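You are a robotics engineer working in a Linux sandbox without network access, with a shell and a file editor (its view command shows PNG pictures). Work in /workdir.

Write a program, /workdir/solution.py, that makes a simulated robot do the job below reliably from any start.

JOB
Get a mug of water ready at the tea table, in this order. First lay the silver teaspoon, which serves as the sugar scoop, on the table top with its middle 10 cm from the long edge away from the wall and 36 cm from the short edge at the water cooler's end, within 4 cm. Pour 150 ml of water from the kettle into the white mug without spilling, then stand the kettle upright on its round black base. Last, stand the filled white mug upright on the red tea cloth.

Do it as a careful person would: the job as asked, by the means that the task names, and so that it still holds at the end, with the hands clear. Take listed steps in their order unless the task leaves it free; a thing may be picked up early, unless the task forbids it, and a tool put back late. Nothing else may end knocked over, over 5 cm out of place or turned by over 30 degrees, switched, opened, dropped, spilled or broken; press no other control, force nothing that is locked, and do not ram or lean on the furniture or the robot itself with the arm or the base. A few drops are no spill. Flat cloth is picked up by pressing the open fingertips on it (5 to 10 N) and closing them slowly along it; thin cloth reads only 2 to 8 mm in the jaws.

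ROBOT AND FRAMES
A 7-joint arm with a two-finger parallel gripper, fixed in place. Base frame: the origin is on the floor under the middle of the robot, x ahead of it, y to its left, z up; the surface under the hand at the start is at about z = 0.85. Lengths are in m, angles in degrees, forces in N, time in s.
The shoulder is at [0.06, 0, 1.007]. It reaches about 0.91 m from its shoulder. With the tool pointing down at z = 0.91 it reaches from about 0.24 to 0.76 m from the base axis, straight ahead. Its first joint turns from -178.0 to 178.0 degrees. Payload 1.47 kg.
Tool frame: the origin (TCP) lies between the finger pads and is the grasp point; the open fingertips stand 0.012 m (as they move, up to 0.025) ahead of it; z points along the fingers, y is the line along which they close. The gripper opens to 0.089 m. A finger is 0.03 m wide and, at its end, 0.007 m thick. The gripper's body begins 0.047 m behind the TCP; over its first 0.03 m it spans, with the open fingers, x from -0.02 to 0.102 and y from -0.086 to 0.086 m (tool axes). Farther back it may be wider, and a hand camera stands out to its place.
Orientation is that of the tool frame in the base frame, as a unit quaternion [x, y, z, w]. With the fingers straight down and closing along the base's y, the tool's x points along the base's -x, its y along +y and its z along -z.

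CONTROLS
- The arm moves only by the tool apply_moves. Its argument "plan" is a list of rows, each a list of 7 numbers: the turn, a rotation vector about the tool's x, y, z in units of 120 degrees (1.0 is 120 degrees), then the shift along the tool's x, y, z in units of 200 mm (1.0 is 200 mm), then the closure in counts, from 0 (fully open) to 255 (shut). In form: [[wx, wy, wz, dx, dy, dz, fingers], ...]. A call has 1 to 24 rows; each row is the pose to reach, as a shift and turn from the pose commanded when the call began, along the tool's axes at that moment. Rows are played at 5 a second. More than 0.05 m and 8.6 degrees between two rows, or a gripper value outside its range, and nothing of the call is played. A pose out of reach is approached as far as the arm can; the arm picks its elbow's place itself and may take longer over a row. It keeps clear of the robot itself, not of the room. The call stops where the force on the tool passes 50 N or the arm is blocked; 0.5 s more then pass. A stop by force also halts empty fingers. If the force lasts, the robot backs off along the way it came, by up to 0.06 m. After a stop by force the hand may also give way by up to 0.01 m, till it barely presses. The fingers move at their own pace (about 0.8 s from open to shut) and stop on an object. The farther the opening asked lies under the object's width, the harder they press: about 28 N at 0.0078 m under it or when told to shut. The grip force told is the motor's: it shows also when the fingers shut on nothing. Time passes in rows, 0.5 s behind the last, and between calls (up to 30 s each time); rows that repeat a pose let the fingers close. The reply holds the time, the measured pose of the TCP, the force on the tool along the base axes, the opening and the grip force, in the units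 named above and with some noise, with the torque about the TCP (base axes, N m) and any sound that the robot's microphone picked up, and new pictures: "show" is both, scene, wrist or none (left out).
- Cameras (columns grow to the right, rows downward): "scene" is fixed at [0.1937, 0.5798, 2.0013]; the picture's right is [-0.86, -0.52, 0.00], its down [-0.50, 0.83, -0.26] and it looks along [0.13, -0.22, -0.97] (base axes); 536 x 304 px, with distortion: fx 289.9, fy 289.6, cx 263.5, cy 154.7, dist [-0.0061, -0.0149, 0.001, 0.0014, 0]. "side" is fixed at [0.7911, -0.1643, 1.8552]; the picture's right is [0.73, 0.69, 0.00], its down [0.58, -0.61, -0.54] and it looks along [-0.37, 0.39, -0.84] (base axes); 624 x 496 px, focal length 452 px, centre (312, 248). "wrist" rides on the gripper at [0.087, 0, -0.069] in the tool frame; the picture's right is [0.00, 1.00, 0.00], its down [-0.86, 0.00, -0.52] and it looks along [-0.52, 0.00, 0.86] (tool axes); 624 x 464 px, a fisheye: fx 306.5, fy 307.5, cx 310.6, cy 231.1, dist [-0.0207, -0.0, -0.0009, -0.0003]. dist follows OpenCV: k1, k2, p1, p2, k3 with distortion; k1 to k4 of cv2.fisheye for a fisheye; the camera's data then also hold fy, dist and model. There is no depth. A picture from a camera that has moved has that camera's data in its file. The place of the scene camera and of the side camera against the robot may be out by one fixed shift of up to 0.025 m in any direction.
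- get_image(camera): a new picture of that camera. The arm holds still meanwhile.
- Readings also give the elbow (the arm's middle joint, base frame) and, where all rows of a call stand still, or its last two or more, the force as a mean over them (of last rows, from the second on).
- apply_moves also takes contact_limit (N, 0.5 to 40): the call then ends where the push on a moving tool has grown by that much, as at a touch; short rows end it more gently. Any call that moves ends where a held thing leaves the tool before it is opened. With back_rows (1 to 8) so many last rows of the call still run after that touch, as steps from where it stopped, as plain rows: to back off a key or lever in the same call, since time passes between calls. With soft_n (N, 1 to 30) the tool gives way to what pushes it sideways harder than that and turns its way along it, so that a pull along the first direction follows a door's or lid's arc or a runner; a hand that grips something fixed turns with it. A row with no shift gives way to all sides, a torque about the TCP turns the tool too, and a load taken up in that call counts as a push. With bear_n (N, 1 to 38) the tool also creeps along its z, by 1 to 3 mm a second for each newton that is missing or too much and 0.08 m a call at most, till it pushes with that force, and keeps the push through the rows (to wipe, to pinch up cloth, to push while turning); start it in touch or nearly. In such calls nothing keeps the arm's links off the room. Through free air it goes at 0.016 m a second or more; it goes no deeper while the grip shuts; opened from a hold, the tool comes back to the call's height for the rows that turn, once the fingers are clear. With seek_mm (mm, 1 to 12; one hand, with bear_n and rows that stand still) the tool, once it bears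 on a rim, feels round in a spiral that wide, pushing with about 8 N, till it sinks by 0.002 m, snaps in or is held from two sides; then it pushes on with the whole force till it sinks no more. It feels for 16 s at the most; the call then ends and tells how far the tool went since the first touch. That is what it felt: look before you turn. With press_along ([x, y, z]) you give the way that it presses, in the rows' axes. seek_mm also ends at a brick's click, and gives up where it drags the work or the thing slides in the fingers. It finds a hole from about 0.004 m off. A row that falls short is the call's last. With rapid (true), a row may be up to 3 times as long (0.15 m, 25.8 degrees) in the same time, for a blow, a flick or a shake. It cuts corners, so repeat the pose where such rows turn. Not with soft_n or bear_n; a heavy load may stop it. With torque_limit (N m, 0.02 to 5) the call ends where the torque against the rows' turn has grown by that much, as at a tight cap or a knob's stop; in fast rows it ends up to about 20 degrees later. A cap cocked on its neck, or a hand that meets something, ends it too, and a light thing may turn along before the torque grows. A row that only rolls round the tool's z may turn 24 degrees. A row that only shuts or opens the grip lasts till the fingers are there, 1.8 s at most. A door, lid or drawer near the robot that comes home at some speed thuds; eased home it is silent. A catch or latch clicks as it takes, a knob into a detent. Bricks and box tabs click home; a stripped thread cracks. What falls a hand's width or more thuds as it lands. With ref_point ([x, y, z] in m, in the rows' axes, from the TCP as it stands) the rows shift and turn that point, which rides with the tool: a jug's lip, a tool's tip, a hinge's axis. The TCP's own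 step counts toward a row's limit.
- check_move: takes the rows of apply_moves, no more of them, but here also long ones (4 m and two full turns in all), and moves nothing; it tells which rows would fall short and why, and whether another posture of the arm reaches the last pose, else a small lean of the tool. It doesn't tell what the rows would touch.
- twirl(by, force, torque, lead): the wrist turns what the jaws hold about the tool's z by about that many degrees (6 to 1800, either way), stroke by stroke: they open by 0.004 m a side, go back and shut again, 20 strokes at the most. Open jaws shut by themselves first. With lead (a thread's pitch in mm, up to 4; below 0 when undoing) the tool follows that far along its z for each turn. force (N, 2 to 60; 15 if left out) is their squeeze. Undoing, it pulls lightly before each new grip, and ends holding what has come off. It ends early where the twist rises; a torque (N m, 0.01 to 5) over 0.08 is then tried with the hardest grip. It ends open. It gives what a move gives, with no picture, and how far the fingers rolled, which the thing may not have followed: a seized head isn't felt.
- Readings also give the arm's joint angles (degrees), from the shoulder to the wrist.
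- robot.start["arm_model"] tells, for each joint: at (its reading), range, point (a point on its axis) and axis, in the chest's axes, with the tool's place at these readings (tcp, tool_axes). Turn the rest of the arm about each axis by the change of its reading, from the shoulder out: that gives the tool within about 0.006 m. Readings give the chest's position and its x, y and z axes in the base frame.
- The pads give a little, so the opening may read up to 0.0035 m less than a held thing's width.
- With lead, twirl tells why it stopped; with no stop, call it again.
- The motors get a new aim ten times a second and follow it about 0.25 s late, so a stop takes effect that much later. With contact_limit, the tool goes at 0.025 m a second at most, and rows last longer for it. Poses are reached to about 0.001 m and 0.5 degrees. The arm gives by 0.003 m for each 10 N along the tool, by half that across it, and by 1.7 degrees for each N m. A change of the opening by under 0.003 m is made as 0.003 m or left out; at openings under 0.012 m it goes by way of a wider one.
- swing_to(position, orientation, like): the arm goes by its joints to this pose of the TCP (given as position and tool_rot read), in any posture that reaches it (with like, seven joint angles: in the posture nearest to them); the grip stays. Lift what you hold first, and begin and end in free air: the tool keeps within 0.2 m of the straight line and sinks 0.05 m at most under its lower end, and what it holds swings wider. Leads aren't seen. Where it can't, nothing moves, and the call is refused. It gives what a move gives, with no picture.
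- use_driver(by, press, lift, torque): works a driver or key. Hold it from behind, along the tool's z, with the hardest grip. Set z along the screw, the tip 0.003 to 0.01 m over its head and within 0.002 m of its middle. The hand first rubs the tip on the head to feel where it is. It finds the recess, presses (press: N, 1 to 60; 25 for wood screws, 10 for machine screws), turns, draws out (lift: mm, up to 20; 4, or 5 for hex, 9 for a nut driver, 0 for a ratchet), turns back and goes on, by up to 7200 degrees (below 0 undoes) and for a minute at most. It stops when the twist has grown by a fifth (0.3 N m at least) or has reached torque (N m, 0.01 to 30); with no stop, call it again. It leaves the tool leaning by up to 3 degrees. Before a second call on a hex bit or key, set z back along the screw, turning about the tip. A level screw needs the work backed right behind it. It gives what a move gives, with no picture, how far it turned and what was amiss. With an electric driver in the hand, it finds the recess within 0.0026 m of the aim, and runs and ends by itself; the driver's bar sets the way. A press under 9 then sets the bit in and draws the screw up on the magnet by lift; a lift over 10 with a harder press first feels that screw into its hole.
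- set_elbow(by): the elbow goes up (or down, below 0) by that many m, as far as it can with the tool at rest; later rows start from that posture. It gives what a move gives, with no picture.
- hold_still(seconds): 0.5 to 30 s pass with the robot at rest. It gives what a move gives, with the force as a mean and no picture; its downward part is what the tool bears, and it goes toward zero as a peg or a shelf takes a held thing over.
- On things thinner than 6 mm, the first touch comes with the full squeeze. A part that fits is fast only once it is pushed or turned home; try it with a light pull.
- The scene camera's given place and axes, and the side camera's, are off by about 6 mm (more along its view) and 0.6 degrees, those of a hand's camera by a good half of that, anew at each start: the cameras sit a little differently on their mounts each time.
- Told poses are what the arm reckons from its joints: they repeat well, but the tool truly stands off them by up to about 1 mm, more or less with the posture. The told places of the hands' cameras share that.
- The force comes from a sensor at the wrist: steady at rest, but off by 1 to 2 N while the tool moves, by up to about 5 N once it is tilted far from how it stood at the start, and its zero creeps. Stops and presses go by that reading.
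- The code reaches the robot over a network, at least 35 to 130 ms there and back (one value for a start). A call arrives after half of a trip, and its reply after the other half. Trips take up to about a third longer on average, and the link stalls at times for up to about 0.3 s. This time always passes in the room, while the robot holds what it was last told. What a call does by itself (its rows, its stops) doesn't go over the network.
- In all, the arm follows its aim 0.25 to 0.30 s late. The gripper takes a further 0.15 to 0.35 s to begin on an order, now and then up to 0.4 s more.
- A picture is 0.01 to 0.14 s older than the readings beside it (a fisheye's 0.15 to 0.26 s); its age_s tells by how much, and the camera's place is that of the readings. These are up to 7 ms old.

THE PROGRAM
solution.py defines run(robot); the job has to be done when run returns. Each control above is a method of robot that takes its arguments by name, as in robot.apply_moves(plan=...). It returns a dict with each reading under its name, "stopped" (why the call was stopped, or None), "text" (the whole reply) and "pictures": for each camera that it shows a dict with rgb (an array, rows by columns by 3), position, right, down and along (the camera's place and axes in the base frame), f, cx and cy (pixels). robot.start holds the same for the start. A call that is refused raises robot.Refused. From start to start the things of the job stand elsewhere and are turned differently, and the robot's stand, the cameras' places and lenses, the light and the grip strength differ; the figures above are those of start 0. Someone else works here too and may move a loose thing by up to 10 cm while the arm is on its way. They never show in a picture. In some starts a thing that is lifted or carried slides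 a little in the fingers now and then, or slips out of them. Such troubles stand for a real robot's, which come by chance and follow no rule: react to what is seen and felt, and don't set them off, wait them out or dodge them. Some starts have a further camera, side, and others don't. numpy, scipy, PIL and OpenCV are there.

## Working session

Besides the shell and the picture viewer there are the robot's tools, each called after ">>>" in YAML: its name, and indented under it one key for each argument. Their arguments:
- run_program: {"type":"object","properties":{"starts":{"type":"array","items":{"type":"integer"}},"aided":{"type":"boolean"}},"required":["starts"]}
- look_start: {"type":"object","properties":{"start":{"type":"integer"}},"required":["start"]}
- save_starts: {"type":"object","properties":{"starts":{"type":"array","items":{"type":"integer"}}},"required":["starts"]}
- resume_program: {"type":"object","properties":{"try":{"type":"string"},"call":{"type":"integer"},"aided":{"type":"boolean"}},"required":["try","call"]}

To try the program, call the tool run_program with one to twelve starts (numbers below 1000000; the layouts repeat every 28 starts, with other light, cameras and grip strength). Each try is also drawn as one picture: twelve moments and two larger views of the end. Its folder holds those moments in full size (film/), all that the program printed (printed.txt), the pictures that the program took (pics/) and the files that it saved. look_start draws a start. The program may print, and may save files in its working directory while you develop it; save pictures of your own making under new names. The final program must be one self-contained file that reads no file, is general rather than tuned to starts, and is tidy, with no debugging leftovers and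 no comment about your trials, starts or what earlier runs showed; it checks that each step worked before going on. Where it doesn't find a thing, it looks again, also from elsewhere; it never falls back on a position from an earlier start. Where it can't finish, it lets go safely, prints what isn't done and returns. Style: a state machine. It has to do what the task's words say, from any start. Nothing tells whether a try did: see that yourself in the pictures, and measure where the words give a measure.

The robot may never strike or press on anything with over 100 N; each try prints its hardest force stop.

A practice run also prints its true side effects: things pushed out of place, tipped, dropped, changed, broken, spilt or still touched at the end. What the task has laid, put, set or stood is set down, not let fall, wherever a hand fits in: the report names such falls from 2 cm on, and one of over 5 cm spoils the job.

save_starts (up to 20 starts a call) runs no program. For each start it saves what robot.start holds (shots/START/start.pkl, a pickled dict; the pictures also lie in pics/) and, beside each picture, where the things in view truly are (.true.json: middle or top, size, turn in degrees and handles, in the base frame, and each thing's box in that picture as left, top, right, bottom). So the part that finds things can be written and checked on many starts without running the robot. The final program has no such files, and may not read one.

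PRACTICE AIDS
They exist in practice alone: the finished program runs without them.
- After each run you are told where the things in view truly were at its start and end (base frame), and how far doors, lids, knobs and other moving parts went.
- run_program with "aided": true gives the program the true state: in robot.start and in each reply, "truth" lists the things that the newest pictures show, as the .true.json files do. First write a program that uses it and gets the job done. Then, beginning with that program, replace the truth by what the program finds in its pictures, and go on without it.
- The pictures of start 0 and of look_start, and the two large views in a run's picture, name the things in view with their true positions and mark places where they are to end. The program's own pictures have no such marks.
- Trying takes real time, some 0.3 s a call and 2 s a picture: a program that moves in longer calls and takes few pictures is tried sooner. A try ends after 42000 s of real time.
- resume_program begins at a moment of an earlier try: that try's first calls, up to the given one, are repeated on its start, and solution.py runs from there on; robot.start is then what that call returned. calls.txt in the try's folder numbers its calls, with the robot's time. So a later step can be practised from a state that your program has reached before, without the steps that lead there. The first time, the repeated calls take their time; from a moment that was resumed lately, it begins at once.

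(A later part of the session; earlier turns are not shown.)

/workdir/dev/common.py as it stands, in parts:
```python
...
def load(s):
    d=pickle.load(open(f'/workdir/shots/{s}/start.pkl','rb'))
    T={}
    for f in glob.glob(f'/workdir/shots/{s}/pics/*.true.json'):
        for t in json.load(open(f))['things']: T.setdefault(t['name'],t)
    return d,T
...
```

```bash
cd /workdir; mkdir -p data; cp -r runs/013_* data/; du -sh data; cat dev/spy.py dev/truth_eyes.py dev/dry.py dev/common.py dev/cam.py dev/calib.py dev/sheet.py dev/jl.py dev/tp.py
```

```text
164M	data


# ===================================== DEV ONLY =====================================
import pickle, time as _time
def _tr(reply):
    T={}
    for t in reply.get('truth',[]) or []:
        n=t['name']
        while n in T: n+='+'
        T[n]=t
    return T
def _kpose(T):
    k=T['kettle']; l=T['kettle lid']
    y=-unit(l['axis']); d=np.array(l['centre'])-np.array(k['centre']); d-=y*(d@y)
    loc=axes([-0.0276,0,0.101],[0,1,0]); R=axes(d,y)@loc.T
    if (np.array(l['pivot'])-l['centre'])@R[:,0]<0: R=axes(d,-y)@loc.T
    return Pose(np.array(l['centre'])-R@[0,0,0.199],R)
class Spy:
    def __init__(s,robot):
        s._r=robot; s.start=robot.start; s.Refused=robot.Refused; s.log=[]; s.T=_tr(robot.start); s.n=0; s.tag=''; s.last=robot.start
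        s._keep('start',{},robot.start)
    def _keep(s,name,kw,r):
        e={k:v for k,v in r.items() if k not in('pictures','text')}
        e['pictures']={c:{k:v for k,v in p.items() if k!='rgb'} for c,p in (r.get('pictures') or {}).items()}
        e.update(call=name,n=s.n,tag=s.tag,kw={k:v for k,v in kw.items() if k!='plan'}); s.log.append(e)
        if 'position' in r: s.last=r
        T=_tr(r)
        for k,t in T.items():
            if k in s.T and 'centre' in t and not k.endswith('+') and k!='kettle lid':
                d=np.array(t['centre'])-s.T[k]['centre']; held=JOB and JOB.held
                if np.linalg.norm(d)>0.004 and not (held and held in k and k!='kettle base'):
                    print('   [moved]',s.n,s.tag,k,np.round(d,3),'yaw',s.T[k].get('yaw'),t.get('yaw'),'tilt',t.get('tilt'),'tcp dist %.2f'%np.linalg.norm(np.array(s.last['position'])-t['centre']))
        s.T.update(T)
        for line in r.get('text','').split('\n'):
            if any(w in line for w in('sound','heard','thud','click')): print('   [text]',s.n,line)
        if r.get('stopped') and not kw.get('contact_limit'): print('   [stop]',s.n,r['stopped'])
    def __getattr__(s,name):
        def f(**kw):
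            t0=_time.time(); r=getattr(s._r,name)(**kw); s.n+=1; s._keep(name,kw,r); s.log[-1]['wall']=_time.time()-t0
            if _time.time()-T0>WALL_LIMIT: raise SystemExit('watchdog')
            return r
        return f
JOB=None; T0=_time.time(); WALL_LIMIT=3000
def _wrap_states():
    for st in State:
        n=st.name.lower()
        if hasattr(Job,n):
            def g(self,_f=getattr(Job,n),_n=n):
                self.arm.robot.tag=_n; print('>>',_n,'call',self.arm.robot.n,'t',self.arm.reply['time']); return _f(self)
            setattr(Job,n,g)
_wrap_states()
def run(robot):
    global JOB
    spy=Spy(robot); t0=_time.process_time()
    import threading,os,sys
    def _kill():
        pickle.dump(spy.log,open('log.pkl','wb')); print('hard watchdog',flush=True); os._exit(1)
    tm=threading.Timer(WALL_LIMIT+300,_kill); tm.daemon=True; tm.start()
    try:
        JOB=Job(spy)
        if 'dev_main' in globals(): dev_main(JOB)
        else: JOB.run()
    finally:
        pickle.dump(spy.log,open('log.pkl','wb')); print('calls',spy.n,'sim',spy.last['time'],'cpu %.0f'%(_time.process_time()-t0),'wall %.0f'%(_time.time()-T0))

class Eyes:
    def __init__(s,arm,world): s.arm,s.world=arm,world
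    @property
    def T(s): return s.arm.robot.T
    def look(s,tag='survey',cam='wrist'):
        old=s.arm.robot.tag; s.arm.robot.tag=old+':'+tag; p=s.arm.picture(cam); s.arm.robot.tag=old; return p
    def find_table(s):
        t=s.T['tea table top']; s.world.table=Pose.upright(*t['top'][:2],t['yaw']*DEG)
    def mk(s,o,off,z=None):
        y=o.get('yaw',0)*DEG; c=np.array(o['centre'])-off*heading(y)
        return Pose.upright(c[0],c[1],y,o['foot_top_z'][0] if z is None else z)
    def read(s,names):
        w,T=s.world,s.T
        for n in names:
            if n=='kettle': w.kettle=s.mk(T['kettle'],0.0276)
            if n=='mug': w.mug=s.mk(T['mug'],0.019,TABLE_Z)
            if n=='base': w.base=s.mk(T['kettle base'],0,TABLE_Z)
            if n=='cloth': w.cloth=s.mk(T['tea cloth'],0,TABLE_Z)
            if n=='spoon': w.spoon=s.mk(T['teaspoon'],0,0.941 if T['teaspoon']['centre'][2]>0.9 else TABLE_Z)
    def find_things(s,cams):
        s.look('survey','scene'); w=s.world
        s.read(['kettle','mug','base','cloth','spoon'])
        w.others=[(w.table@Pose.upright(-0.025,0.147,-90*DEG,0),True),(w.table@Pose.upright(0.099,0.120,20*DEG,0),True),(w.table@Pose.upright(0.36,0.125,0,0),False)]
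    def again(s,name):
        old=getattr(s.world,name); s.read([name])
        if apart(old,getattr(s.world,name))>0.015: raise Setback('the %s has moved'%name)
    def look_closely(s,name): s.look('close '+name); s.again(name)
    def learn_grip(s,grip): s.look('grip'); s.g0=grip
    def kettle_grip(s,grip):
        s.look('held'); g=_kpose(s.T).inverse()@s.arm.pose
        print('   in hand',np.round((g.p-s.g0.p)*1000),np.round(turn_of(s.g0.R@g.R.T)/DEG,1)); return g
    def look_at_mug(s): s.look('mug','scene'); s.look('mug'); s.again('mug')
    def look_at_base(s): s.look('base','scene'); s.again('base')
    def look_at_cloth(s): s.look('cloth'); s.again('cloth')

def _dry_pour(self):
    arm=self.arm; self.arm.robot.tag='pour'; print('>> dry pour',arm.robot.n,'weight',self.kettle_weight)
    choice=self.planner.pour(self.world.kettle,self.grip,arm.posture)
    if choice.plan is None: raise Setback('no room to pour')
    pouring,way=choice.plan; print('   room %.3f yaw %.0f carry %.2f'%(choice.room,pouring.yaw/DEG+45,pouring.carry))
    self.carry(way); self.eyes.look_at_mug(); self.grip=self.eyes.kettle_grip(self.grip)
    if int(abs(arm.robot.start['position'][0])*1e4)%3==0:
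        arm.robot.tag='noise'; home=arm.aim
        print('   s05',[round(arm.weigh(0.5),2) for i in range(7)])
        print('   m05',[(arm.play([home.shifted(UP*0.002*(i%2))]),round(arm.weigh(0.5),2))[1] for i in range(5)])
        print('   m15',[(arm.play([home.shifted(UP*0.002*(i%2))]),round(arm.weigh(1.5),2))[1] for i in range(4)])
        arm.robot.tag='pour'
    w0=arm.weigh(1.5)
    self.pouring=pouring; self.carry(pouring.path(0,50*DEG)); print('   tilt bias',round(arm.weigh(1.5)-w0,2)); self.grip=self.eyes.kettle_grip(self.grip)
    self.carry(pouring.path(50*DEG,0)); self.pouring=None; self.grip=self.eyes.kettle_grip(self.grip); self.poured=150
    self.kettle_weight+=1.47
    return State.SEAT_KETTLE
Job.pour=_dry_pour
import pickle, json, glob, os, numpy as np, cv2
def load(s):
    d=pickle.load(open(f'/workdir/shots/{s}/start.pkl','rb'))
    T={}
    for f in glob.glob(f'/workdir/shots/{s}/pics/*.true.json'):
        for t in json.load(open(f))['things']: T.setdefault(t['name'],t)
    return d,T
def save(p,rgb): cv2.imwrite(p,np.ascontiguousarray(rgb[...,::-1]))
import numpy as np, cv2
class Cam:
    def __init__(s,pic):
        s.rgb=np.asarray(pic['rgb']); s.p=np.array(pic['position'],float)
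        M=np.column_stack([pic['right'],pic['down'],pic['along']]); U,_,V=np.linalg.svd(M); s.R=U@V
        s.f=np.array([pic['f'],pic.get('fy',pic['f'])]); s.c=np.array([pic['cx'],pic['cy']]); s.model=pic.get('model'); s.k=pic.get('dist')
    def project(s,P):
        q=(np.asarray(P,float)-s.p)@s.R
        if s.model=='fisheye':
            r=np.hypot(q[...,0],q[...,1])+1e-12; t=np.arctan2(r,q[...,2]); k=s.k; t2=t*t
            xy=q[...,:2]*(t*(1+t2*(k[0]+t2*(k[1]+t2*(k[2]+t2*k[3]))))/r)[...,None]
        else:
            xy=q[...,:2]/np.maximum(q[...,2:],1e-6)
            if s.k is not None:
                k=s.k; x,y=xy[...,0],xy[...,1]; r2=np.minimum(x*x+y*y,2); g=1+r2*(k[0]+r2*(k[1]+r2*k[4]))
                xy=np.stack([x*g+2*k[2]*x*y+k[3]*(r2+2*x*x),y*g+k[2]*(r2+2*y*y)+2*k[3]*x*y],-1)
        return xy*s.f+s.c
    def ray(s,uv):
        xy=(np.asarray(uv,float)-s.c)/s.f
        if s.model=='fisheye':
            d=np.linalg.norm(xy,axis=-1)+1e-12; t=d.copy(); k=s.k
            for _ in range(6): t2=t*t; t=d/(1+t2*(k[0]+t2*(k[1]+t2*(k[2]+t2*k[3]))))
            q=np.concatenate([xy*(np.sin(t)/d)[...,None],np.cos(t)[...,None]],-1)
        else:
            q=np.concatenate([xy,np.ones(xy.shape[:-1]+(1,))],-1); q/=np.linalg.norm(q,axis=-1,keepdims=True)
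        return q@s.R.T
    def plane(s,o,ex,ey,x0,x1,y0,y1,res,grid=0.01,gain=1.5):
        xs=np.arange(x0,x1,res); ys=np.arange(y1,y0,-res)
        P=np.array(o)+xs[None,:,None]*np.array(ex)+ys[:,None,None]*np.array(ey)
        uv=s.project(P).astype(np.float32)
        im=cv2.remap(s.rgb,uv[...,0],uv[...,1],cv2.INTER_CUBIC)
        im=(255*(im/255.)**(1/gain)).astype(np.uint8)
        if grid:
            for x in np.arange(np.ceil(x0/grid),x1/grid):
                for y in np.arange(np.ceil(y0/grid),y1/grid):
                    c=(int(round((x*grid-x0)/res)),int(round((y1-y*grid)/res)))
                    big=x%5==0 and y%5==0
                    cv2.circle(im,c,2 if big else 0,(255,0,0) if big else (0,255,255),-1)
                    if big and (x==0 or y==0): cv2.putText(im,'%d'%round((x+y)*grid*1000),(c[0]+3,c[1]-3),0,0.35,(255,255,0),1)
        return im
from common import *; from cam import *
import copy
from scipy.optimize import least_squares
from scipy.spatial.transform import Rotation as Rot
def feats(c):
    g=cv2.cvtColor(c.rgb,cv2.COLOR_RGB2GRAY)
    m=np.zeros(g.shape,np.uint8); cv2.circle(m,(int(c.c[0]),int(c.c[1])),305,255,-1); m[385:]=0
    m[255:,60:230]=0; m[255:,390:570]=0
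    g=cv2.createCLAHE(3,(6,6)).apply(g)
    k,d=cv2.SIFT_create(2500,contrastThreshold=0.012,enable_precise_upscale=True).detectAndCompute(g,m)
    return c.ray(np.array([x.pt for x in k]))@c.R,np.sqrt(d/d.sum(1,keepdims=True))
def calibrate(cams,verbose=True):
    F=[feats(c) for c in cams]; A=[];B=[];I=[];J=[]
    for i in range(len(cams)):
        for j in range(i):
            if np.linalg.norm(cams[i].p-cams[j].p)<0.03: continue
            M=cv2.BFMatcher().knnMatch(F[i][1],F[j][1],2)
            for m,n in M:
                if m.distance<0.8*n.distance: A.append(F[i][0][m.queryIdx]);B.append(F[j][0][m.trainIdx]);I.append(i);J.append(j)
    A,B,I,J=map(np.array,(A,B,I,J)); Rs=np.array([c.R for c in cams]); Ps=np.array([c.p for c in cams])
    def res(x,k):
        D=Rot.from_rotvec(x[3:]).as_matrix(); R=Rs@D; P=Ps+Rs@x[:3]
        a=np.einsum('nij,nj->ni',R[I[k]],A[k]); b=np.einsum('nij,nj->ni',R[J[k]],B[k]); t=P[J[k]]-P[I[k]]
        na=np.cross(t,a); nb=np.cross(t,b)
        return 306*np.sum(na*b,1)/np.sqrt(np.sum(na*na,1)+np.sum(nb*nb,1))
    x=np.zeros(6); k=np.abs(res(x,slice(None)))<12
    for sc in (3,1,0.4):
        s=least_squares(lambda x:np.r_[res(x,k),x[:3]/0.004*0.3,x[3:]/0.006*0.3],x,loss='cauchy',f_scale=sc,x_scale=0.003); x=s.x
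    r=res(x,k)
    if verbose: print(len(A),k.sum(),(np.abs(r)<1).sum(),'med',np.median(np.abs(r)).round(2),'t',np.round(x[:3]*1000,1),'r',np.round(np.degrees(x[3:]),2),'sd',np.round(np.sqrt(np.diag(np.linalg.inv(s.jac.T@s.jac)))*0.4*np.r_[[1000]*3,[57]*3],2))
    return x
def fix(c,x):
    c=copy.copy(c); c.p=c.p+c.R@x[:3]; c.R=c.R@Rot.from_rotvec(x[3:]).as_matrix(); return c
if __name__=='__main__':
    L=pickle.load(open('../runs/003_start0/log.pkl','rb'))
    C={t:Cam(r['pictures'][c]) for t,c,r in L}; C['s']=Cam(load(0)[0]['pictures']['wrist'])
    x=calibrate(list(C.values()))
    calibrate([C[k] for k in ['s','top','k0','k90','mtop']]); calibrate([C[k] for k in ['s','ktop','k45','base','m0']])
    np.save('x0.npy',x)
    L=pickle.load(open('../runs/005_start0/log.pkl','rb'))
    pre=[fix(Cam(r['pictures'][c]),x) for t,c,r in L if t=='pre']
    h=np.array([-1,-1,0])/2**.5; n=np.array([1,-1,0])/2**.5; Z=np.array([0,0,1.])
    k=np.array([0.4397,0.5315,0.85])
    ims=[c.plane(k,h,Z,-0.1,0.16,-0.02,0.24,0.0005) for c in [pre[0],fix(C['k90'],x),fix(C['k0'],x)]]
    m=np.array([0.461,0.240,0.85])
    ims2=[fix(C['ktop'],x).plane(k+[0,0,0.199],h,n,-0.1,0.16,-0.13,0.13,0.0005),fix(C['mtop2'],x).plane(m+[0,0,0.095],h,n,-0.13,0.13,-0.13,0.13,0.0005),fix(C['base'],x).plane([0.284,0.694,0.873],h,n,-0.13,0.13,-0.13,0.13,0.0005)]
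    save('sheet.png',np.vstack([np.hstack(ims),np.hstack(ims2)]))
import sys,glob,cv2,numpy as np
def sheet(files,cols,sc,out,crop=None):
    ims=[]
    for f in files:
        im=cv2.imread(f)
        if crop: im=im[crop[1]:crop[3],crop[0]:crop[2]]
        im=cv2.resize(im,None,fx=sc,fy=sc,interpolation=cv2.INTER_CUBIC if sc>1 else cv2.INTER_AREA)
        cv2.putText(im,f.split('/')[-1][:-4],(3,14),0,0.5,(0,255,255),1); ims.append(im)
    H=max(i.shape[0] for i in ims);W=max(i.shape[1] for i in ims)
    rows=(len(ims)+cols-1)//cols
    M=np.zeros((H*rows,W*cols,3),np.uint8)
    for k,i in enumerate(ims): M[k//cols*H:k//cols*H+i.shape[0],k%cols*W:k%cols*W+i.shape[1]]=i
    cv2.imwrite(out,M)
if __name__=='__main__':
    sheet(sys.argv[3:],int(sys.argv[1]),float(sys.argv[2]),'/workdir/dev/sheet.png')
import pickle,sys,numpy as np
from scipy.spatial.transform import Rotation as Rot
L=pickle.load(open(sys.argv[1]+'/log.pkl','rb')); last=None
for e in L:
    if 'joint angles' in e:
        q=np.array(e['joint angles'])
        if last is None or np.abs(q-last).max()>6:
            R=Rot.from_quat(e['tool_rot']).as_matrix(); w=np.array(e['position'])-0.2*R[:,2]-[0.06,0,1.007]
            print(e['n'],e['tag'],e['time'],np.round(q).astype(int),'elbow',np.round(e['elbow'],2),'wrist r %.2f az %.0f z %.2f'%(np.hypot(*w[:2]),np.degrees(np.arctan2(w[1],w[0])),w[2])); last=q
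from common import *
import time,sys
exec(''.join(open('/workdir/src/'+f).read() for f in ['a_head.py','w_world.py','c_plan.py']))
def tworld(T):
    w=World(); t=T['tea table top']; w.table=Pose.upright(*t['top'][:2],t['yaw']*DEG)
    def mk(n,off,z=TABLE_Z):
        o=T[n]; y=o.get('yaw',0)*DEG; c=np.array(o['centre'])-off*heading(y); return Pose.upright(c[0],c[1],y,z)
    w.kettle=mk('kettle',0.0276); w.mug=mk('mug',0.019); w.base=mk('kettle base',0); w.cloth=mk('tea cloth',0); w.spoon=mk('teaspoon',0,0.942)
    w.others=[(w.table@Pose.upright(-0.025,0.147,-90*DEG,0),True),(w.table@Pose.upright(0.099,0.120,20*DEG,0),True),(w.table@Pose.upright(0.36,0.125,0,0),False)]
    return w
if __name__=='__main__':
  for s in [int(x) for x in sys.argv[1:]] or range(28):
    d,T=load(s); w=tworld(T); P=Planner(Kinematics(d),w); t0=time.time()
    sg=P.spoon_grip(); out='%d spoon %.3f'%(s,sg.room)
    if sg.plan is not None:
        pl=P.spoon_place(sg.plan).plan; out+=' z%s off %.3f yaw %.0f'%(np.round(sg.plan.R[0,[0,2]],1),np.linalg.norm(pl.p-w.spoon_goal),pl.yaw/DEG)
    w0=copy.copy(w); w.spoon=pl if sg.plan is not None else Pose(w.spoon_goal)
    kg=P.kettle_grip(True); out+=' | kettle %.3f'%kg.room
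    if kg.plan is not None:
        po=P.pour(w.kettle,kg.plan,kg.posture); se=P.seat(po.plan[1][-1],kg.plan,po.posture,w.seat)
        out+=' z%s pour %.3f %.0f h%.2f seat %.3f %.0f h%.2f'%(np.round(kg.plan.R[1:,2],2),po.room,po.plan[0].yaw/DEG-w.table.yaw/DEG,po.plan[0].carry,se.room,se.plan[-1].yaw/DEG-w.table.yaw/DEG,se.plan[-1].p[2]-TABLE_Z)
    out+=' | mug %.3f  %.1fs'%(P.mug_grip().room,time.time()-t0)
    if min(sg.room,kg.room)<0.012:
        need=sg.plan is None; w.spoon=w0.spoon if need else w.spoon; sh=P.kettle_shift(need); out+='\n    shift %.3f'%sh.room
        if sh.plan: e=sh.plan[1][-1]; out+=' %s %.0f grip %s %.1fs'%(np.round(w.table.R.T@(e.p-w.kettle.p),2),e.yaw/DEG,np.round(sh.plan[0].R[0,[0,2]],2),time.time()-t0)
    print(out,flush=True)
```

```bash
cd /workdir; cat runs/013_start57/printed.txt; cat runs/013_start57/pics/004_wrist.json; cat runs/013_start57/pics/000_scene.json; for s in 58 63 66 71 72 68 76 82; do echo == $s; head -12 runs/013_start$s/printed.txt | cut -c1-150; done
```

```text
>> survey call 0 t 0.0
>> take_spoon call 8 t 12.5
>> lay_spoon call 16 t 29.4
>> survey call 22 t 46.2
>> take_kettle call 30 t 58.0
   in hand [-1.  0. -0.] [-1.7 -1.6  2. ]
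>> dry pour 42 weight 12.459999999999999
   room 0.028 yaw -105 carry 0.13
   in hand [-1.  0.  0.] [-2.8 -1.8  3.4]
   s05 [12.16, 12.2, 12.19, 12.2, 12.21, 12.24, 12.25]
   m05 [12.27, 12.39, 12.42, 12.46, 12.32]
   m15 [12.31, 12.33, 12.3, 12.41]
   tilt bias -0.04
   in hand [-2. -0.  1.] [-3.1 -0.2  3.8]
   in hand [-1. -1.  1.] [-3.3 -0.4  4.6]
>> seat_kettle call 78 t 136.9
   in hand [-1.  0.  1.] [-4.3 -1.6  5. ]
>> survey call 87 t 157.8
>> take_mug call 95 t 169.6
mug weight 3.0900000000000003
>> set_mug call 104 t 189.7
>> survey call 110 t 201.3
Done, with about 150 ml of water in the mug.
calls 117 sim 210.5 cpu 8 wall 1318
{"position": [0.2444, 0.348, 1.3627], "right": [0.8838, -0.4677, -0.003], "down": [-0.4611, -0.8702, -0.1734], "along": [0.0785, 0.1547, -0.9848], "f": 306.5, "cx": 310.6, "cy": 231.1, "fy": 307.5, "dist": [-0.0207, -0.0, -0.0009, -0.0003], "model": "fisheye", "age_s": 0.179}{"position": [0.5476, 0.2834, 2.0291], "right": [0.017, 0.9999, 0.0], "down": [0.9845, -0.0168, -0.1746], "along": [-0.1746, 0.003, -0.9846], "f": 358.3, "cx": 263.5, "cy": 154.7, "fy": 357.9, "dist": [-0.0061, -0.0149, 0.001, 0.0014, 0], "model": "radial", "age_s": 0.074}== 58
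>> survey call 0 t 0.0
>> take_spoon call 8 t 11.9
>> lay_spoon call 17 t 35.8
>> survey call 27 t 72.6
>> take_kettle call 36 t 87.7
   in hand [-1. -1. -0.] [ 1.1 -0.9 -1.1]
>> dry pour 48 weight 13.62
   room 0.014 yaw -180 carry 0.04
   in hand [-1. -2.  0.] [ 2.2 -1.2 -2.5]
   tilt bias 0.12
   in hand [-1. -2.  1.] [ 1.4 -0.3 -2.4]
   in hand [-1. -1.  1.] [ 1.8 -0.6 -2.6]
== 63
>> survey call 0 t 0.0
>> take_spoon call 8 t 15.5
>> lay_spoon call 16 t 33.3
>> survey call 22 t 48.2
>> take_kettle call 30 t 59.4
   in hand [-1. -1.  1.] [ 2.2 -3.2 -2.4]
>> dry pour 42 weight 13.0
   room 0.029 yaw -120 carry 0.13
   in hand [-1.  1.  1.] [ 5.6 -7.5 -1. ]
   tilt bias -0.49
   in hand [0. 2. 3.] [ 6.4 -0.2 -1.4]
   in hand [-1.  2.  3.] [ 7.3 -1.7 -2.5]
== 66
>> survey call 0 t 0.0
>> take_spoon call 8 t 12.6
>> lay_spoon call 16 t 29.5
>> survey call 22 t 45.4
>> take_kettle call 30 t 57.1
   in hand [-1.  0. -1.] [ 1.2 -1.6 -1.9]
>> dry pour 43 weight 12.61
   room 0.025 yaw -180 carry 0.13
   in hand [-1. -1. -1.] [ 3.5 -3.5 -3.9]
   s05 [13.27, 13.28, 13.28, 13.25, 13.26, 13.27, 13.27]
   m05 [13.03, 13.34, 13.33, 13.36, 13.31]
   m15 [13.3, 13.25, 13.17, 13.32]
== 71
>> survey call 0 t 0.0
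>> take_spoon call 8 t 11.7
>> lay_spoon call 16 t 29.3
>> survey call 22 t 43.9
>> take_kettle call 30 t 54.9
   in hand [ 1. -0. -1.] [-2.5 -6.5  3.2]
>> dry pour 42 weight 13.399999999999999
POUR: no room to pour
>> recover call 42 t 79.4
   in hand [ 0. -1. -1.] [-4.5 -8.8  6.1]
>> survey call 49 t 92.7
SURVEY: a move was cut short (the tool is off its way)
== 72
>> survey call 0 t 0.0
>> take_spoon call 8 t 12.3
>> lay_spoon call 16 t 29.0
   [stop] 18 stopped in row 7: the held thing left the tool; the commanded pose is now the measured one
LAY_SPOON: a move was cut short (stopped in row 7: the held thing left the tool; the commanded pose is now the measured one)
>> recover call 18 t 35.5
>> survey call 20 t 40.0
>> take_kettle call 28 t 51.4
   in hand [ 0. -1.  0.] [-1.6 -3.   2.5]
>> dry pour 40 weight 13.979999999999999
   room 0.030 yaw -27 carry 0.13
   in hand [-1.  0. -1.] [ -8.1 -13.7 -10.7]
== 68
>> survey call 0 t 0.0
>> take_spoon call 8 t 12.5
>> lay_spoon call 16 t 29.0
>> survey call 22 t 44.7
>> take_kettle call 30 t 56.2
   in hand [-0. -1. -0.] [ 1.6 -1.2 -1.6]
>> dry pour 42 weight 12.6
   room 0.026 yaw -195 carry 0.13
   in hand [-1. -2.  1.] [ 4.  -3.6 -4.7]
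   s05 [12.37, 12.34, 12.4, 12.41, 12.37, 12.42, 12.39]
   m05 [12.0, 12.06, 12.05, 12.31, 12.06]
   m15 [12.04, 12.17, 12.06, 12.37]
== 76
>> survey call 0 t 0.0
>> take_spoon call 8 t 15.4
>> lay_spoon call 17 t 40.1
>> survey call 27 t 75.7
>> take_kettle call 36 t 91.1
   in hand [ 0. -1. -0.] [-1.2 -1.   1.5]
>> dry pour 48 weight 12.99
   room 0.025 yaw -120 carry 0.13
   in hand [ 7. -1.  2.] [-36.6 -38.3 -80.6]
   [stop] 56 stopped in row 6: the arm was blocked; the commanded pose is now the measured one
POUR: a move was cut short (stopped in row 6: the arm was blocked; the commanded pose is now the measured one)
>> recover call 56 t 134.6
== 82
>> survey call 0 t 0.0
>> take_spoon call 8 t 12.5
>> make_room call 8 t 12.5
MAKE_ROOM: a move was cut short (the tool is off its way)
>> recover call 17 t 36.4
RECOVER: a move was cut short (the tool is off its way)
>> recover call 19 t 40.3
RECOVER: a move was cut short (the tool is off its way)
>> recover call 21 t 43.3
RECOVER: a move was cut short (the tool is off its way)
>> recover call 23 t 46.3
RECOVER: a move was cut short (the tool is off its way)
```

```bash
cd /workdir/dev; for s in 58 66; do echo == $s; python3 jl.py ../data/013_start$s | cut -c1-160 | tail -22; done; grep -n "" ../data/013_start58/calls.txt | sed -n 70,90p | cut -c1-250
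```

```text
== 58
20 lay_spoon 51.9 [ 17 -12  22 110   0  94 -19] elbow [0.04 0.01 1.3 ] wrist r 0.41 az 41 z 0.26
21 lay_spoon 57.2 [ 30 -22  21 120  -6  83 -74] elbow [-0.   -0.02  1.3 ] wrist r 0.37 az 54 z 0.26
22 lay_spoon 62.4 [  44  -29   13  140   -6   60 -121] elbow [-0.02 -0.06  1.29] wrist r 0.34 az 59 z 0.19
23 lay_spoon 64.5 [  43  -22   15  151   -9   43 -116] elbow [ 0.01 -0.03  1.3 ] wrist r 0.34 az 59 z 0.10
25 lay_spoon 68.3 [  42  -18   16  153  -11   37 -114] elbow [ 0.02 -0.02  1.3 ] wrist r 0.34 az 59 z 0.06
27 lay_spoon 72.6 [  46  -29   15  146   -6   55 -117] elbow [-0.02 -0.06  1.29] wrist r 0.33 az 63 z 0.15
28 survey 76.2 [ 39 -32  12 124  19  83 -73] elbow [-0.03 -0.06  1.28] wrist r 0.32 az 57 z 0.30
29 survey 79.6 [ 24 -59  23 124  33  72 -18] elbow [-0.15 -0.07  1.2 ] wrist r 0.22 az 80 z 0.40
32 survey 84.9 [ 15 -61   7 143  25  61 -30] elbow [-0.16 -0.05  1.2 ] wrist r 0.19 az 28 z 0.32
34 survey 87.7 [  6 -35  -8 118  17  62 -34] elbow [-0.07 -0.02  1.28] wrist r 0.29 az -7 z 0.40
38 take_kettle 99.6 [  49    5  -30  110   46   95 -124] elbow [0.12 0.04 1.3 ] wrist r 0.47 az 25 z 0.15
42 take_kettle 105.8 [  53    2  -25  121   49   84 -124] elbow [0.11 0.03 1.3 ] wrist r 0.45 az 32 z 0.11
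49 pour 120.6 [ 50 -41  -3 158  61  40 -86] elbow [-0.04 -0.12  1.26] wrist r 0.27 az 41 z 0.14
50 pour 125.3 [ 30 -62  46 167  61  20 -19] elbow [-0.17 -0.09  1.18] wrist r 0.23 az 71 z 0.14
55 pour 132.8 [ 36 -59  -3 162  71  40 -30] elbow [-0.12 -0.13  1.2 ] wrist r 0.21 az 25 z 0.19
58 pour 140.1 [ 33 -60  44 167  60  18 -20] elbow [-0.16 -0.1   1.19] wrist r 0.22 az 70 z 0.14
61 seat_kettle 147.4 [ 42 -15  54 133 -58  19  89] elbow [-0.   0.   1.3] wrist r 0.41 az 106 z 0.14
65 seat_kettle 152.7 [ 37 -12  60 133 -68  21  98] elbow [0.01 0.02 1.3 ] wrist r 0.42 az 106 z 0.12
67 seat_kettle 158.1 [ 64 -25  39 141 -49  24  84] elbow [-0.01 -0.06  1.29] wrist r 0.37 az 113 z 0.16
68 survey 162.2 [ 86 -50  -4 127 -17  64  22] elbow [ 0.05 -0.19  1.24] wrist r 0.22 az 77 z 0.39
71 survey 167.3 [ 72 -68 -22 143 -30  62  15] elbow [ 0.   -0.25  1.16] wrist r 0.20 az 27 z 0.31
73 survey 170.0 [ 70 -56 -38 116 -36  70   6] elbow [ 0.01 -0.22  1.2 ] wrist r 0.30 az -8 z 0.39
== 66
10 take_spoon 18.7 [ 23  -4  10 106   1  77 -11] elbow [0.09 0.02 1.3 ] wrist r 0.46 az 34 z 0.25
14 take_spoon 25.5 [ 23  -2  11 119   0  62 -11] elbow [0.1  0.03 1.3 ] wrist r 0.46 az 34 z 0.16
17 lay_spoon 34.8 [ 32  -6  24 117   3  68  25] elbow [0.06 0.03 1.3 ] wrist r 0.45 az 57 z 0.19
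18 lay_spoon 37.1 [ 32   0  25 128   0  52  27] elbow [0.09 0.04 1.3 ] wrist r 0.45 az 57 z 0.10
22 lay_spoon 45.4 [ 31  -4  25 122   2  62  26] elbow [0.07 0.03 1.3 ] wrist r 0.45 az 57 z 0.16
23 survey 48.6 [ 47 -40  20 120  12  58   3] elbow [-0.06 -0.1   1.26] wrist r 0.29 az 81 z 0.40
26 survey 54.2 [ 38 -49   2 126   5  61  -5] elbow [-0.09 -0.12  1.24] wrist r 0.22 az 43 z 0.40
28 survey 57.1 [ 31 -37 -16 119  -1  57 -12] elbow [-0.05 -0.08  1.27] wrist r 0.30 az 6 z 0.40
32 take_kettle 65.5 [ 83 -24 -49 106  33  70 -71] elbow [ 0.09 -0.09  1.29] wrist r 0.41 az 22 z 0.35
33 take_kettle 69.2 [  78   34  -65   96   78  112 -126] elbow [0.14 0.17 1.24] wrist r 0.54 az 34 z 0.12
34 take_kettle 70.6 [  57   22  -34   97   65   98 -122] elbow [0.16 0.11 1.26] wrist r 0.54 az 34 z 0.12
37 take_kettle 75.9 [  63   21  -30  104   67   88 -123] elbow [0.15 0.12 1.26] wrist r 0.53 az 41 z 0.08
44 pour 91.9 [ 71 -20 -17 132  66  41 -90] elbow [ 0.06 -0.06  1.3 ] wrist r 0.38 az 49 z 0.21
45 pour 97.4 [ 20 -41  52 146  32   6   4] elbow [-0.11 -0.02  1.25] wrist r 0.33 az 78 z 0.21
75 pour 135.3 [105 -42 -30 154  48 -23 -11] elbow [ 0.13 -0.15  1.25] wrist r 0.28 az 51 z 0.20
78 pour 142.1 [ 26 -37  47 149  28  -3   5] elbow [-0.09 -0.03  1.26] wrist r 0.32 az 76 z 0.20
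81 seat_kettle 148.0 [ 34  33  54  95 -11   3 -16] elbow [0.19 0.14 1.24] wrist r 0.58 az 74 z 0.20
82 seat_kettle 150.9 [ 37  39  48 101 -14  -8 -17] elbow [0.2  0.16 1.21] wrist r 0.58 az 74 z 0.11
87 seat_kettle 161.4 [ 19  33  61 117 -18 -13 -15] elbow [0.22 0.1  1.24] wrist r 0.51 az 72 z 0.12
88 survey 164.9 [-71  39 164 119 -33  64  36] elbow [ 0.12 -0.13  1.27] wrist r 0.29 az 81 z 0.39
91 survey 170.3 [-84  58 158 124 -41  75  31] elbow [ 0.1  -0.22  1.2 ] wrist r 0.22 az 42 z 0.39
93 survey 173.1 [-91  60 143 116 -51  76  23] elbow [ 0.09 -0.23  1.19] wrist r 0.30 az 6 z 0.39
70:70 164.7 s get_image
71:71 167.3 s apply_moves
72:72 167.4 s get_image
73:73 170.0 s apply_moves
74:74 171.4 s apply_moves
75:75 172.7 s apply_moves
76:76 174.2 s apply_moves
77:77 175.5 s apply_moves
78:78 176.9 s apply_moves
79:79 178.2 s apply_moves
80:80 179.6 s apply_moves
81:81 181.0 s apply_moves
82:82 182.4 s apply_moves
83:83 183.8 s apply_moves
84:84 185.2 s apply_moves
85:85 186.6 s apply_moves
```

View /workdir/data/013_start76/film.png

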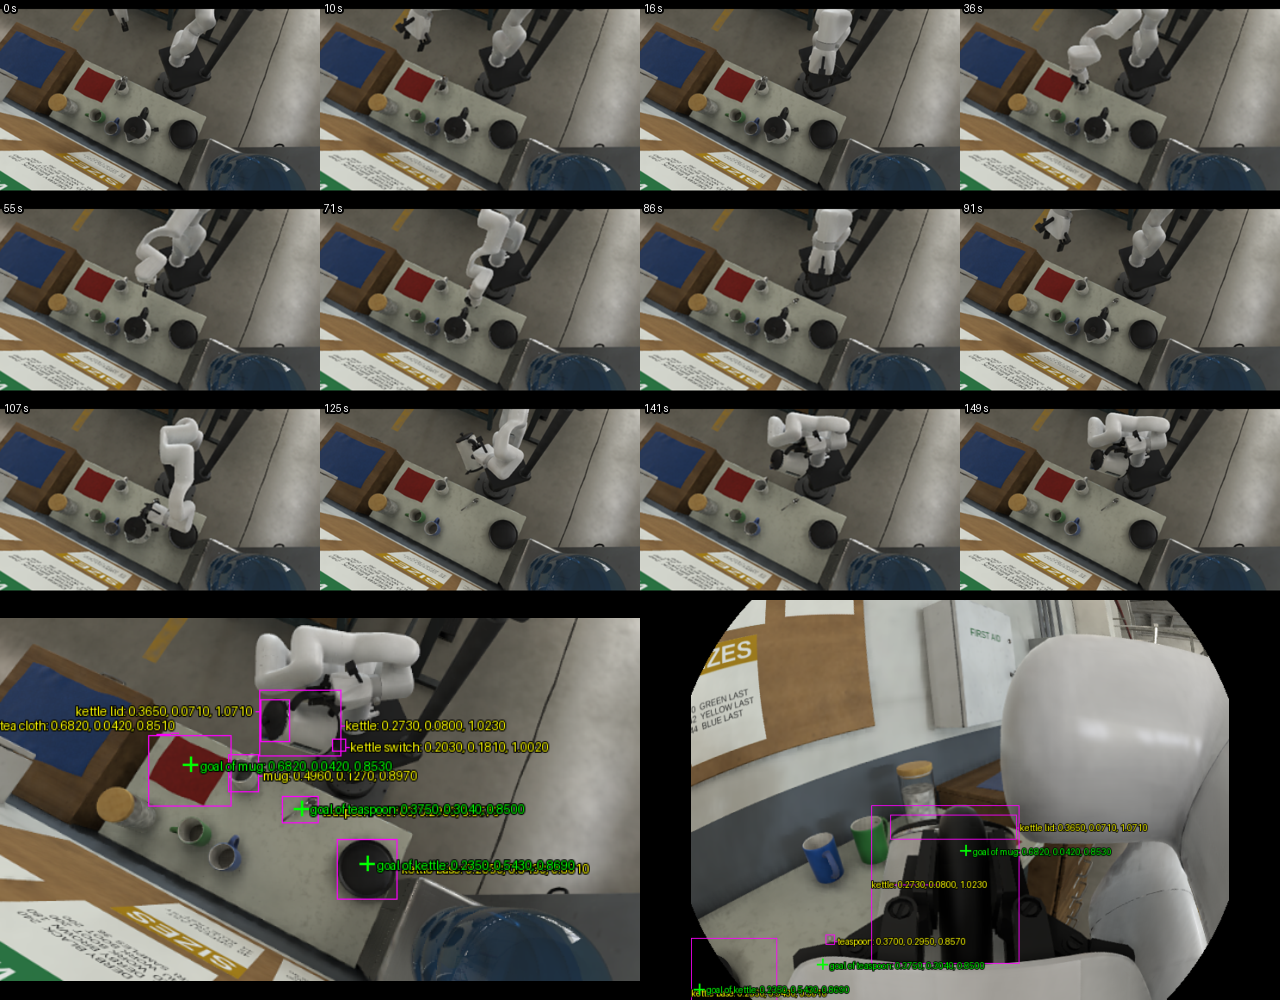

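```bash
cd /workdir/dev; python3 jl.py ../data/013_start76 | cut -c1-160 | tail -9; ls ../data/013_start76/pics/*.png | tail -8; python3 sheet.py 3 0.66 $(ls ../data/013_start76/pics/*.png | tail -6); python3 - <<'E'
import pickle,numpy as np
L=pickle.load(open('../data/013_start76/log.pkl','rb'))
for e in L[44:60]:
    print(e['n'],e['call'],e['tag'],e.get('time'),e.get('contact_force'),e.get('moment'),e.get('opening'),e.get('gripper_force'))
L=pickle.load(open('../data/013_start58/log.pkl','rb'))
for e in L[71:78]:
    print(e['n'],e['call'],e['tag'],e.get('time'),e.get('position'),e.get('tool_rot'),e.get('contact_force'),e.get('opening'),e.get('joint angles'))
E
```

```text
32 survey 88.5 [ 15 -44   1 123  21  65 -31] elbow [-0.1  -0.04  1.25] wrist r 0.25 az 19 z 0.40
34 survey 91.1 [  9 -22 -11 107  18  59 -36] elbow [ 0.   -0.02  1.3 ] wrist r 0.37 az -6 z 0.40
38 take_kettle 100.4 [ 47  27  37  90 -59 113 130] elbow [0.15 0.15 1.25] wrist r 0.55 az 71 z 0.12
39 take_kettle 101.5 [ 58  24  23  90 -55 108 128] elbow [0.13 0.15 1.25] wrist r 0.55 az 71 z 0.12
42 take_kettle 106.5 [ 52  20  20 102 -56  98 129] elbow [0.14 0.13 1.27] wrist r 0.52 az 65 z 0.08
49 pour 120.6 [ 51   1  20 105 -48 113 123] elbow [0.08 0.05 1.3 ] wrist r 0.45 az 64 z 0.21
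50 pour 125.0 [ 50 -30  15 132 -35 122 128] elbow [-0.01 -0.07  1.29] wrist r 0.28 az 59 z 0.21
55 pour 133.0 [121 -76  21 181 -65 132 110] elbow [ 0.18 -0.24  1.12] wrist r 0.11 az 98 z 0.09
56 pour 134.6 [158 -76   1 182 -67 163 121] elbow [ 0.31 -0.1   1.13] wrist r 0.09 az 101 z 0.08
../data/013_start76/pics/048_wrist.png
../data/013_start76/pics/049_scene.png
../data/013_start76/pics/054_wrist.png
../data/013_start76/pics/060_wrist.png
../data/013_start76/pics/064_wrist.png
../data/013_start76/pics/068_scene.png
../data/013_start76/pics/069_wrist.png
../data/013_start76/pics/070_wrist.png
44 apply_moves take_kettle 111.0 [0.8, 2.8, -0.7] [-0.16, -0.04, 0.17] 0.0229 28.0
45 get_image take_kettle:grip None None None None None
46 apply_moves take_kettle 113.8 [-1.6, 0.0, -13.4] [-1.02, 0.78, 0.16] 0.0231 28.3
47 hold_still take_kettle 116.4 [-1.8, -0.1, -13.6] [-1.03, 0.75, 0.19] 0.0231 27.8
48 get_image take_kettle:held None None None None None
49 apply_moves pour 120.6 [-1.4, -0.1, -13.6] [0.19, 0.05, 0.2] 0.0235 28.2
50 apply_moves pour 125.0 [-2.0, -0.1, -13.3] [0.33, -0.01, 0.28] 0.0235 27.7
51 get_image pour:mug None None None None None
52 get_image pour:mug None None None None None
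53 get_image pour:held None None None None None
54 hold_still pour 127.2 [-2.2, -0.3, -13.2] [0.34, 0.0, 0.29] 0.0235 27.5
55 apply_moves pour 133.0 [-1.4, 1.3, -14.4] [-0.01, 0.29, -0.12] 0.0235 27.1
56 apply_moves pour 134.6 [-1.4, 0.3, -13.7] [-0.11, 0.38, -0.1] 0.0239 27.7
57 apply_moves recover 135.7 [0.8, 2.9, -13.2] [-0.04, 0.13, -0.14] 0.0244 28.0
58 apply_moves recover 137.1 [-0.7, 2.3, -14.6] [-0.11, 0.24, -0.06] 0.0239 27.9
59 apply_moves recover 138.2 [-0.8, 3.0, -16.0] [0.01, 0.17, -0.26] 0.0239 28.1
71 apply_moves survey 167.3 [0.3268, 0.183, 1.1693] [0.865, 0.357, 0.323, -0.14] [-0.1, 0.1, 0.2] 0.0888 [72.1, -67.7, -21.8, 143.2, -30.2, 62.1, 15.4]
72 get_image survey:survey None None None None None None
73 apply_moves survey 170.0 [0.475, 0.0233, 1.2465] [0.909, 0.227, 0.337, -0.09] [0.0, 0.2, 0.4] 0.0888 [70.0, -56.3, -38.0, 115.9, -36.5, 69.7, 5.7]
74 apply_moves survey 171.4 [0.4748, 0.0234, 1.2464] [0.909, 0.227, 0.337, -0.09] [0.0, 0.3, 0.4] 0.0888 [70.0, -56.3, -38.0, 115.9, -36.5, 69.7, 5.7]
75 apply_moves survey 172.7 [0.4748, 0.0234, 1.2464] [0.909, 0.227, 0.337, -0.09] [-0.2, 0.5, 0.4] 0.0888 [70.0, -56.3, -38.0, 115.9, -36.5, 69.7, 5.7]
76 apply_moves survey 174.2 [0.4748, 0.0234, 1.2464] [0.909, 0.227, 0.337, -0.09] [-0.1, 0.3, 0.4] 0.0888 [70.0, -56.3, -38.0, 115.9, -36.5, 69.7, 5.7]
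77 apply_moves survey 175.5 [0.4748, 0.0234, 1.2464] [0.909, 0.227, 0.337, -0.09] [-0.1, 0.1, 0.4] 0.0888 [70.0, -56.3, -38.0, 115.9, -36.5, 69.7, 5.7]
```

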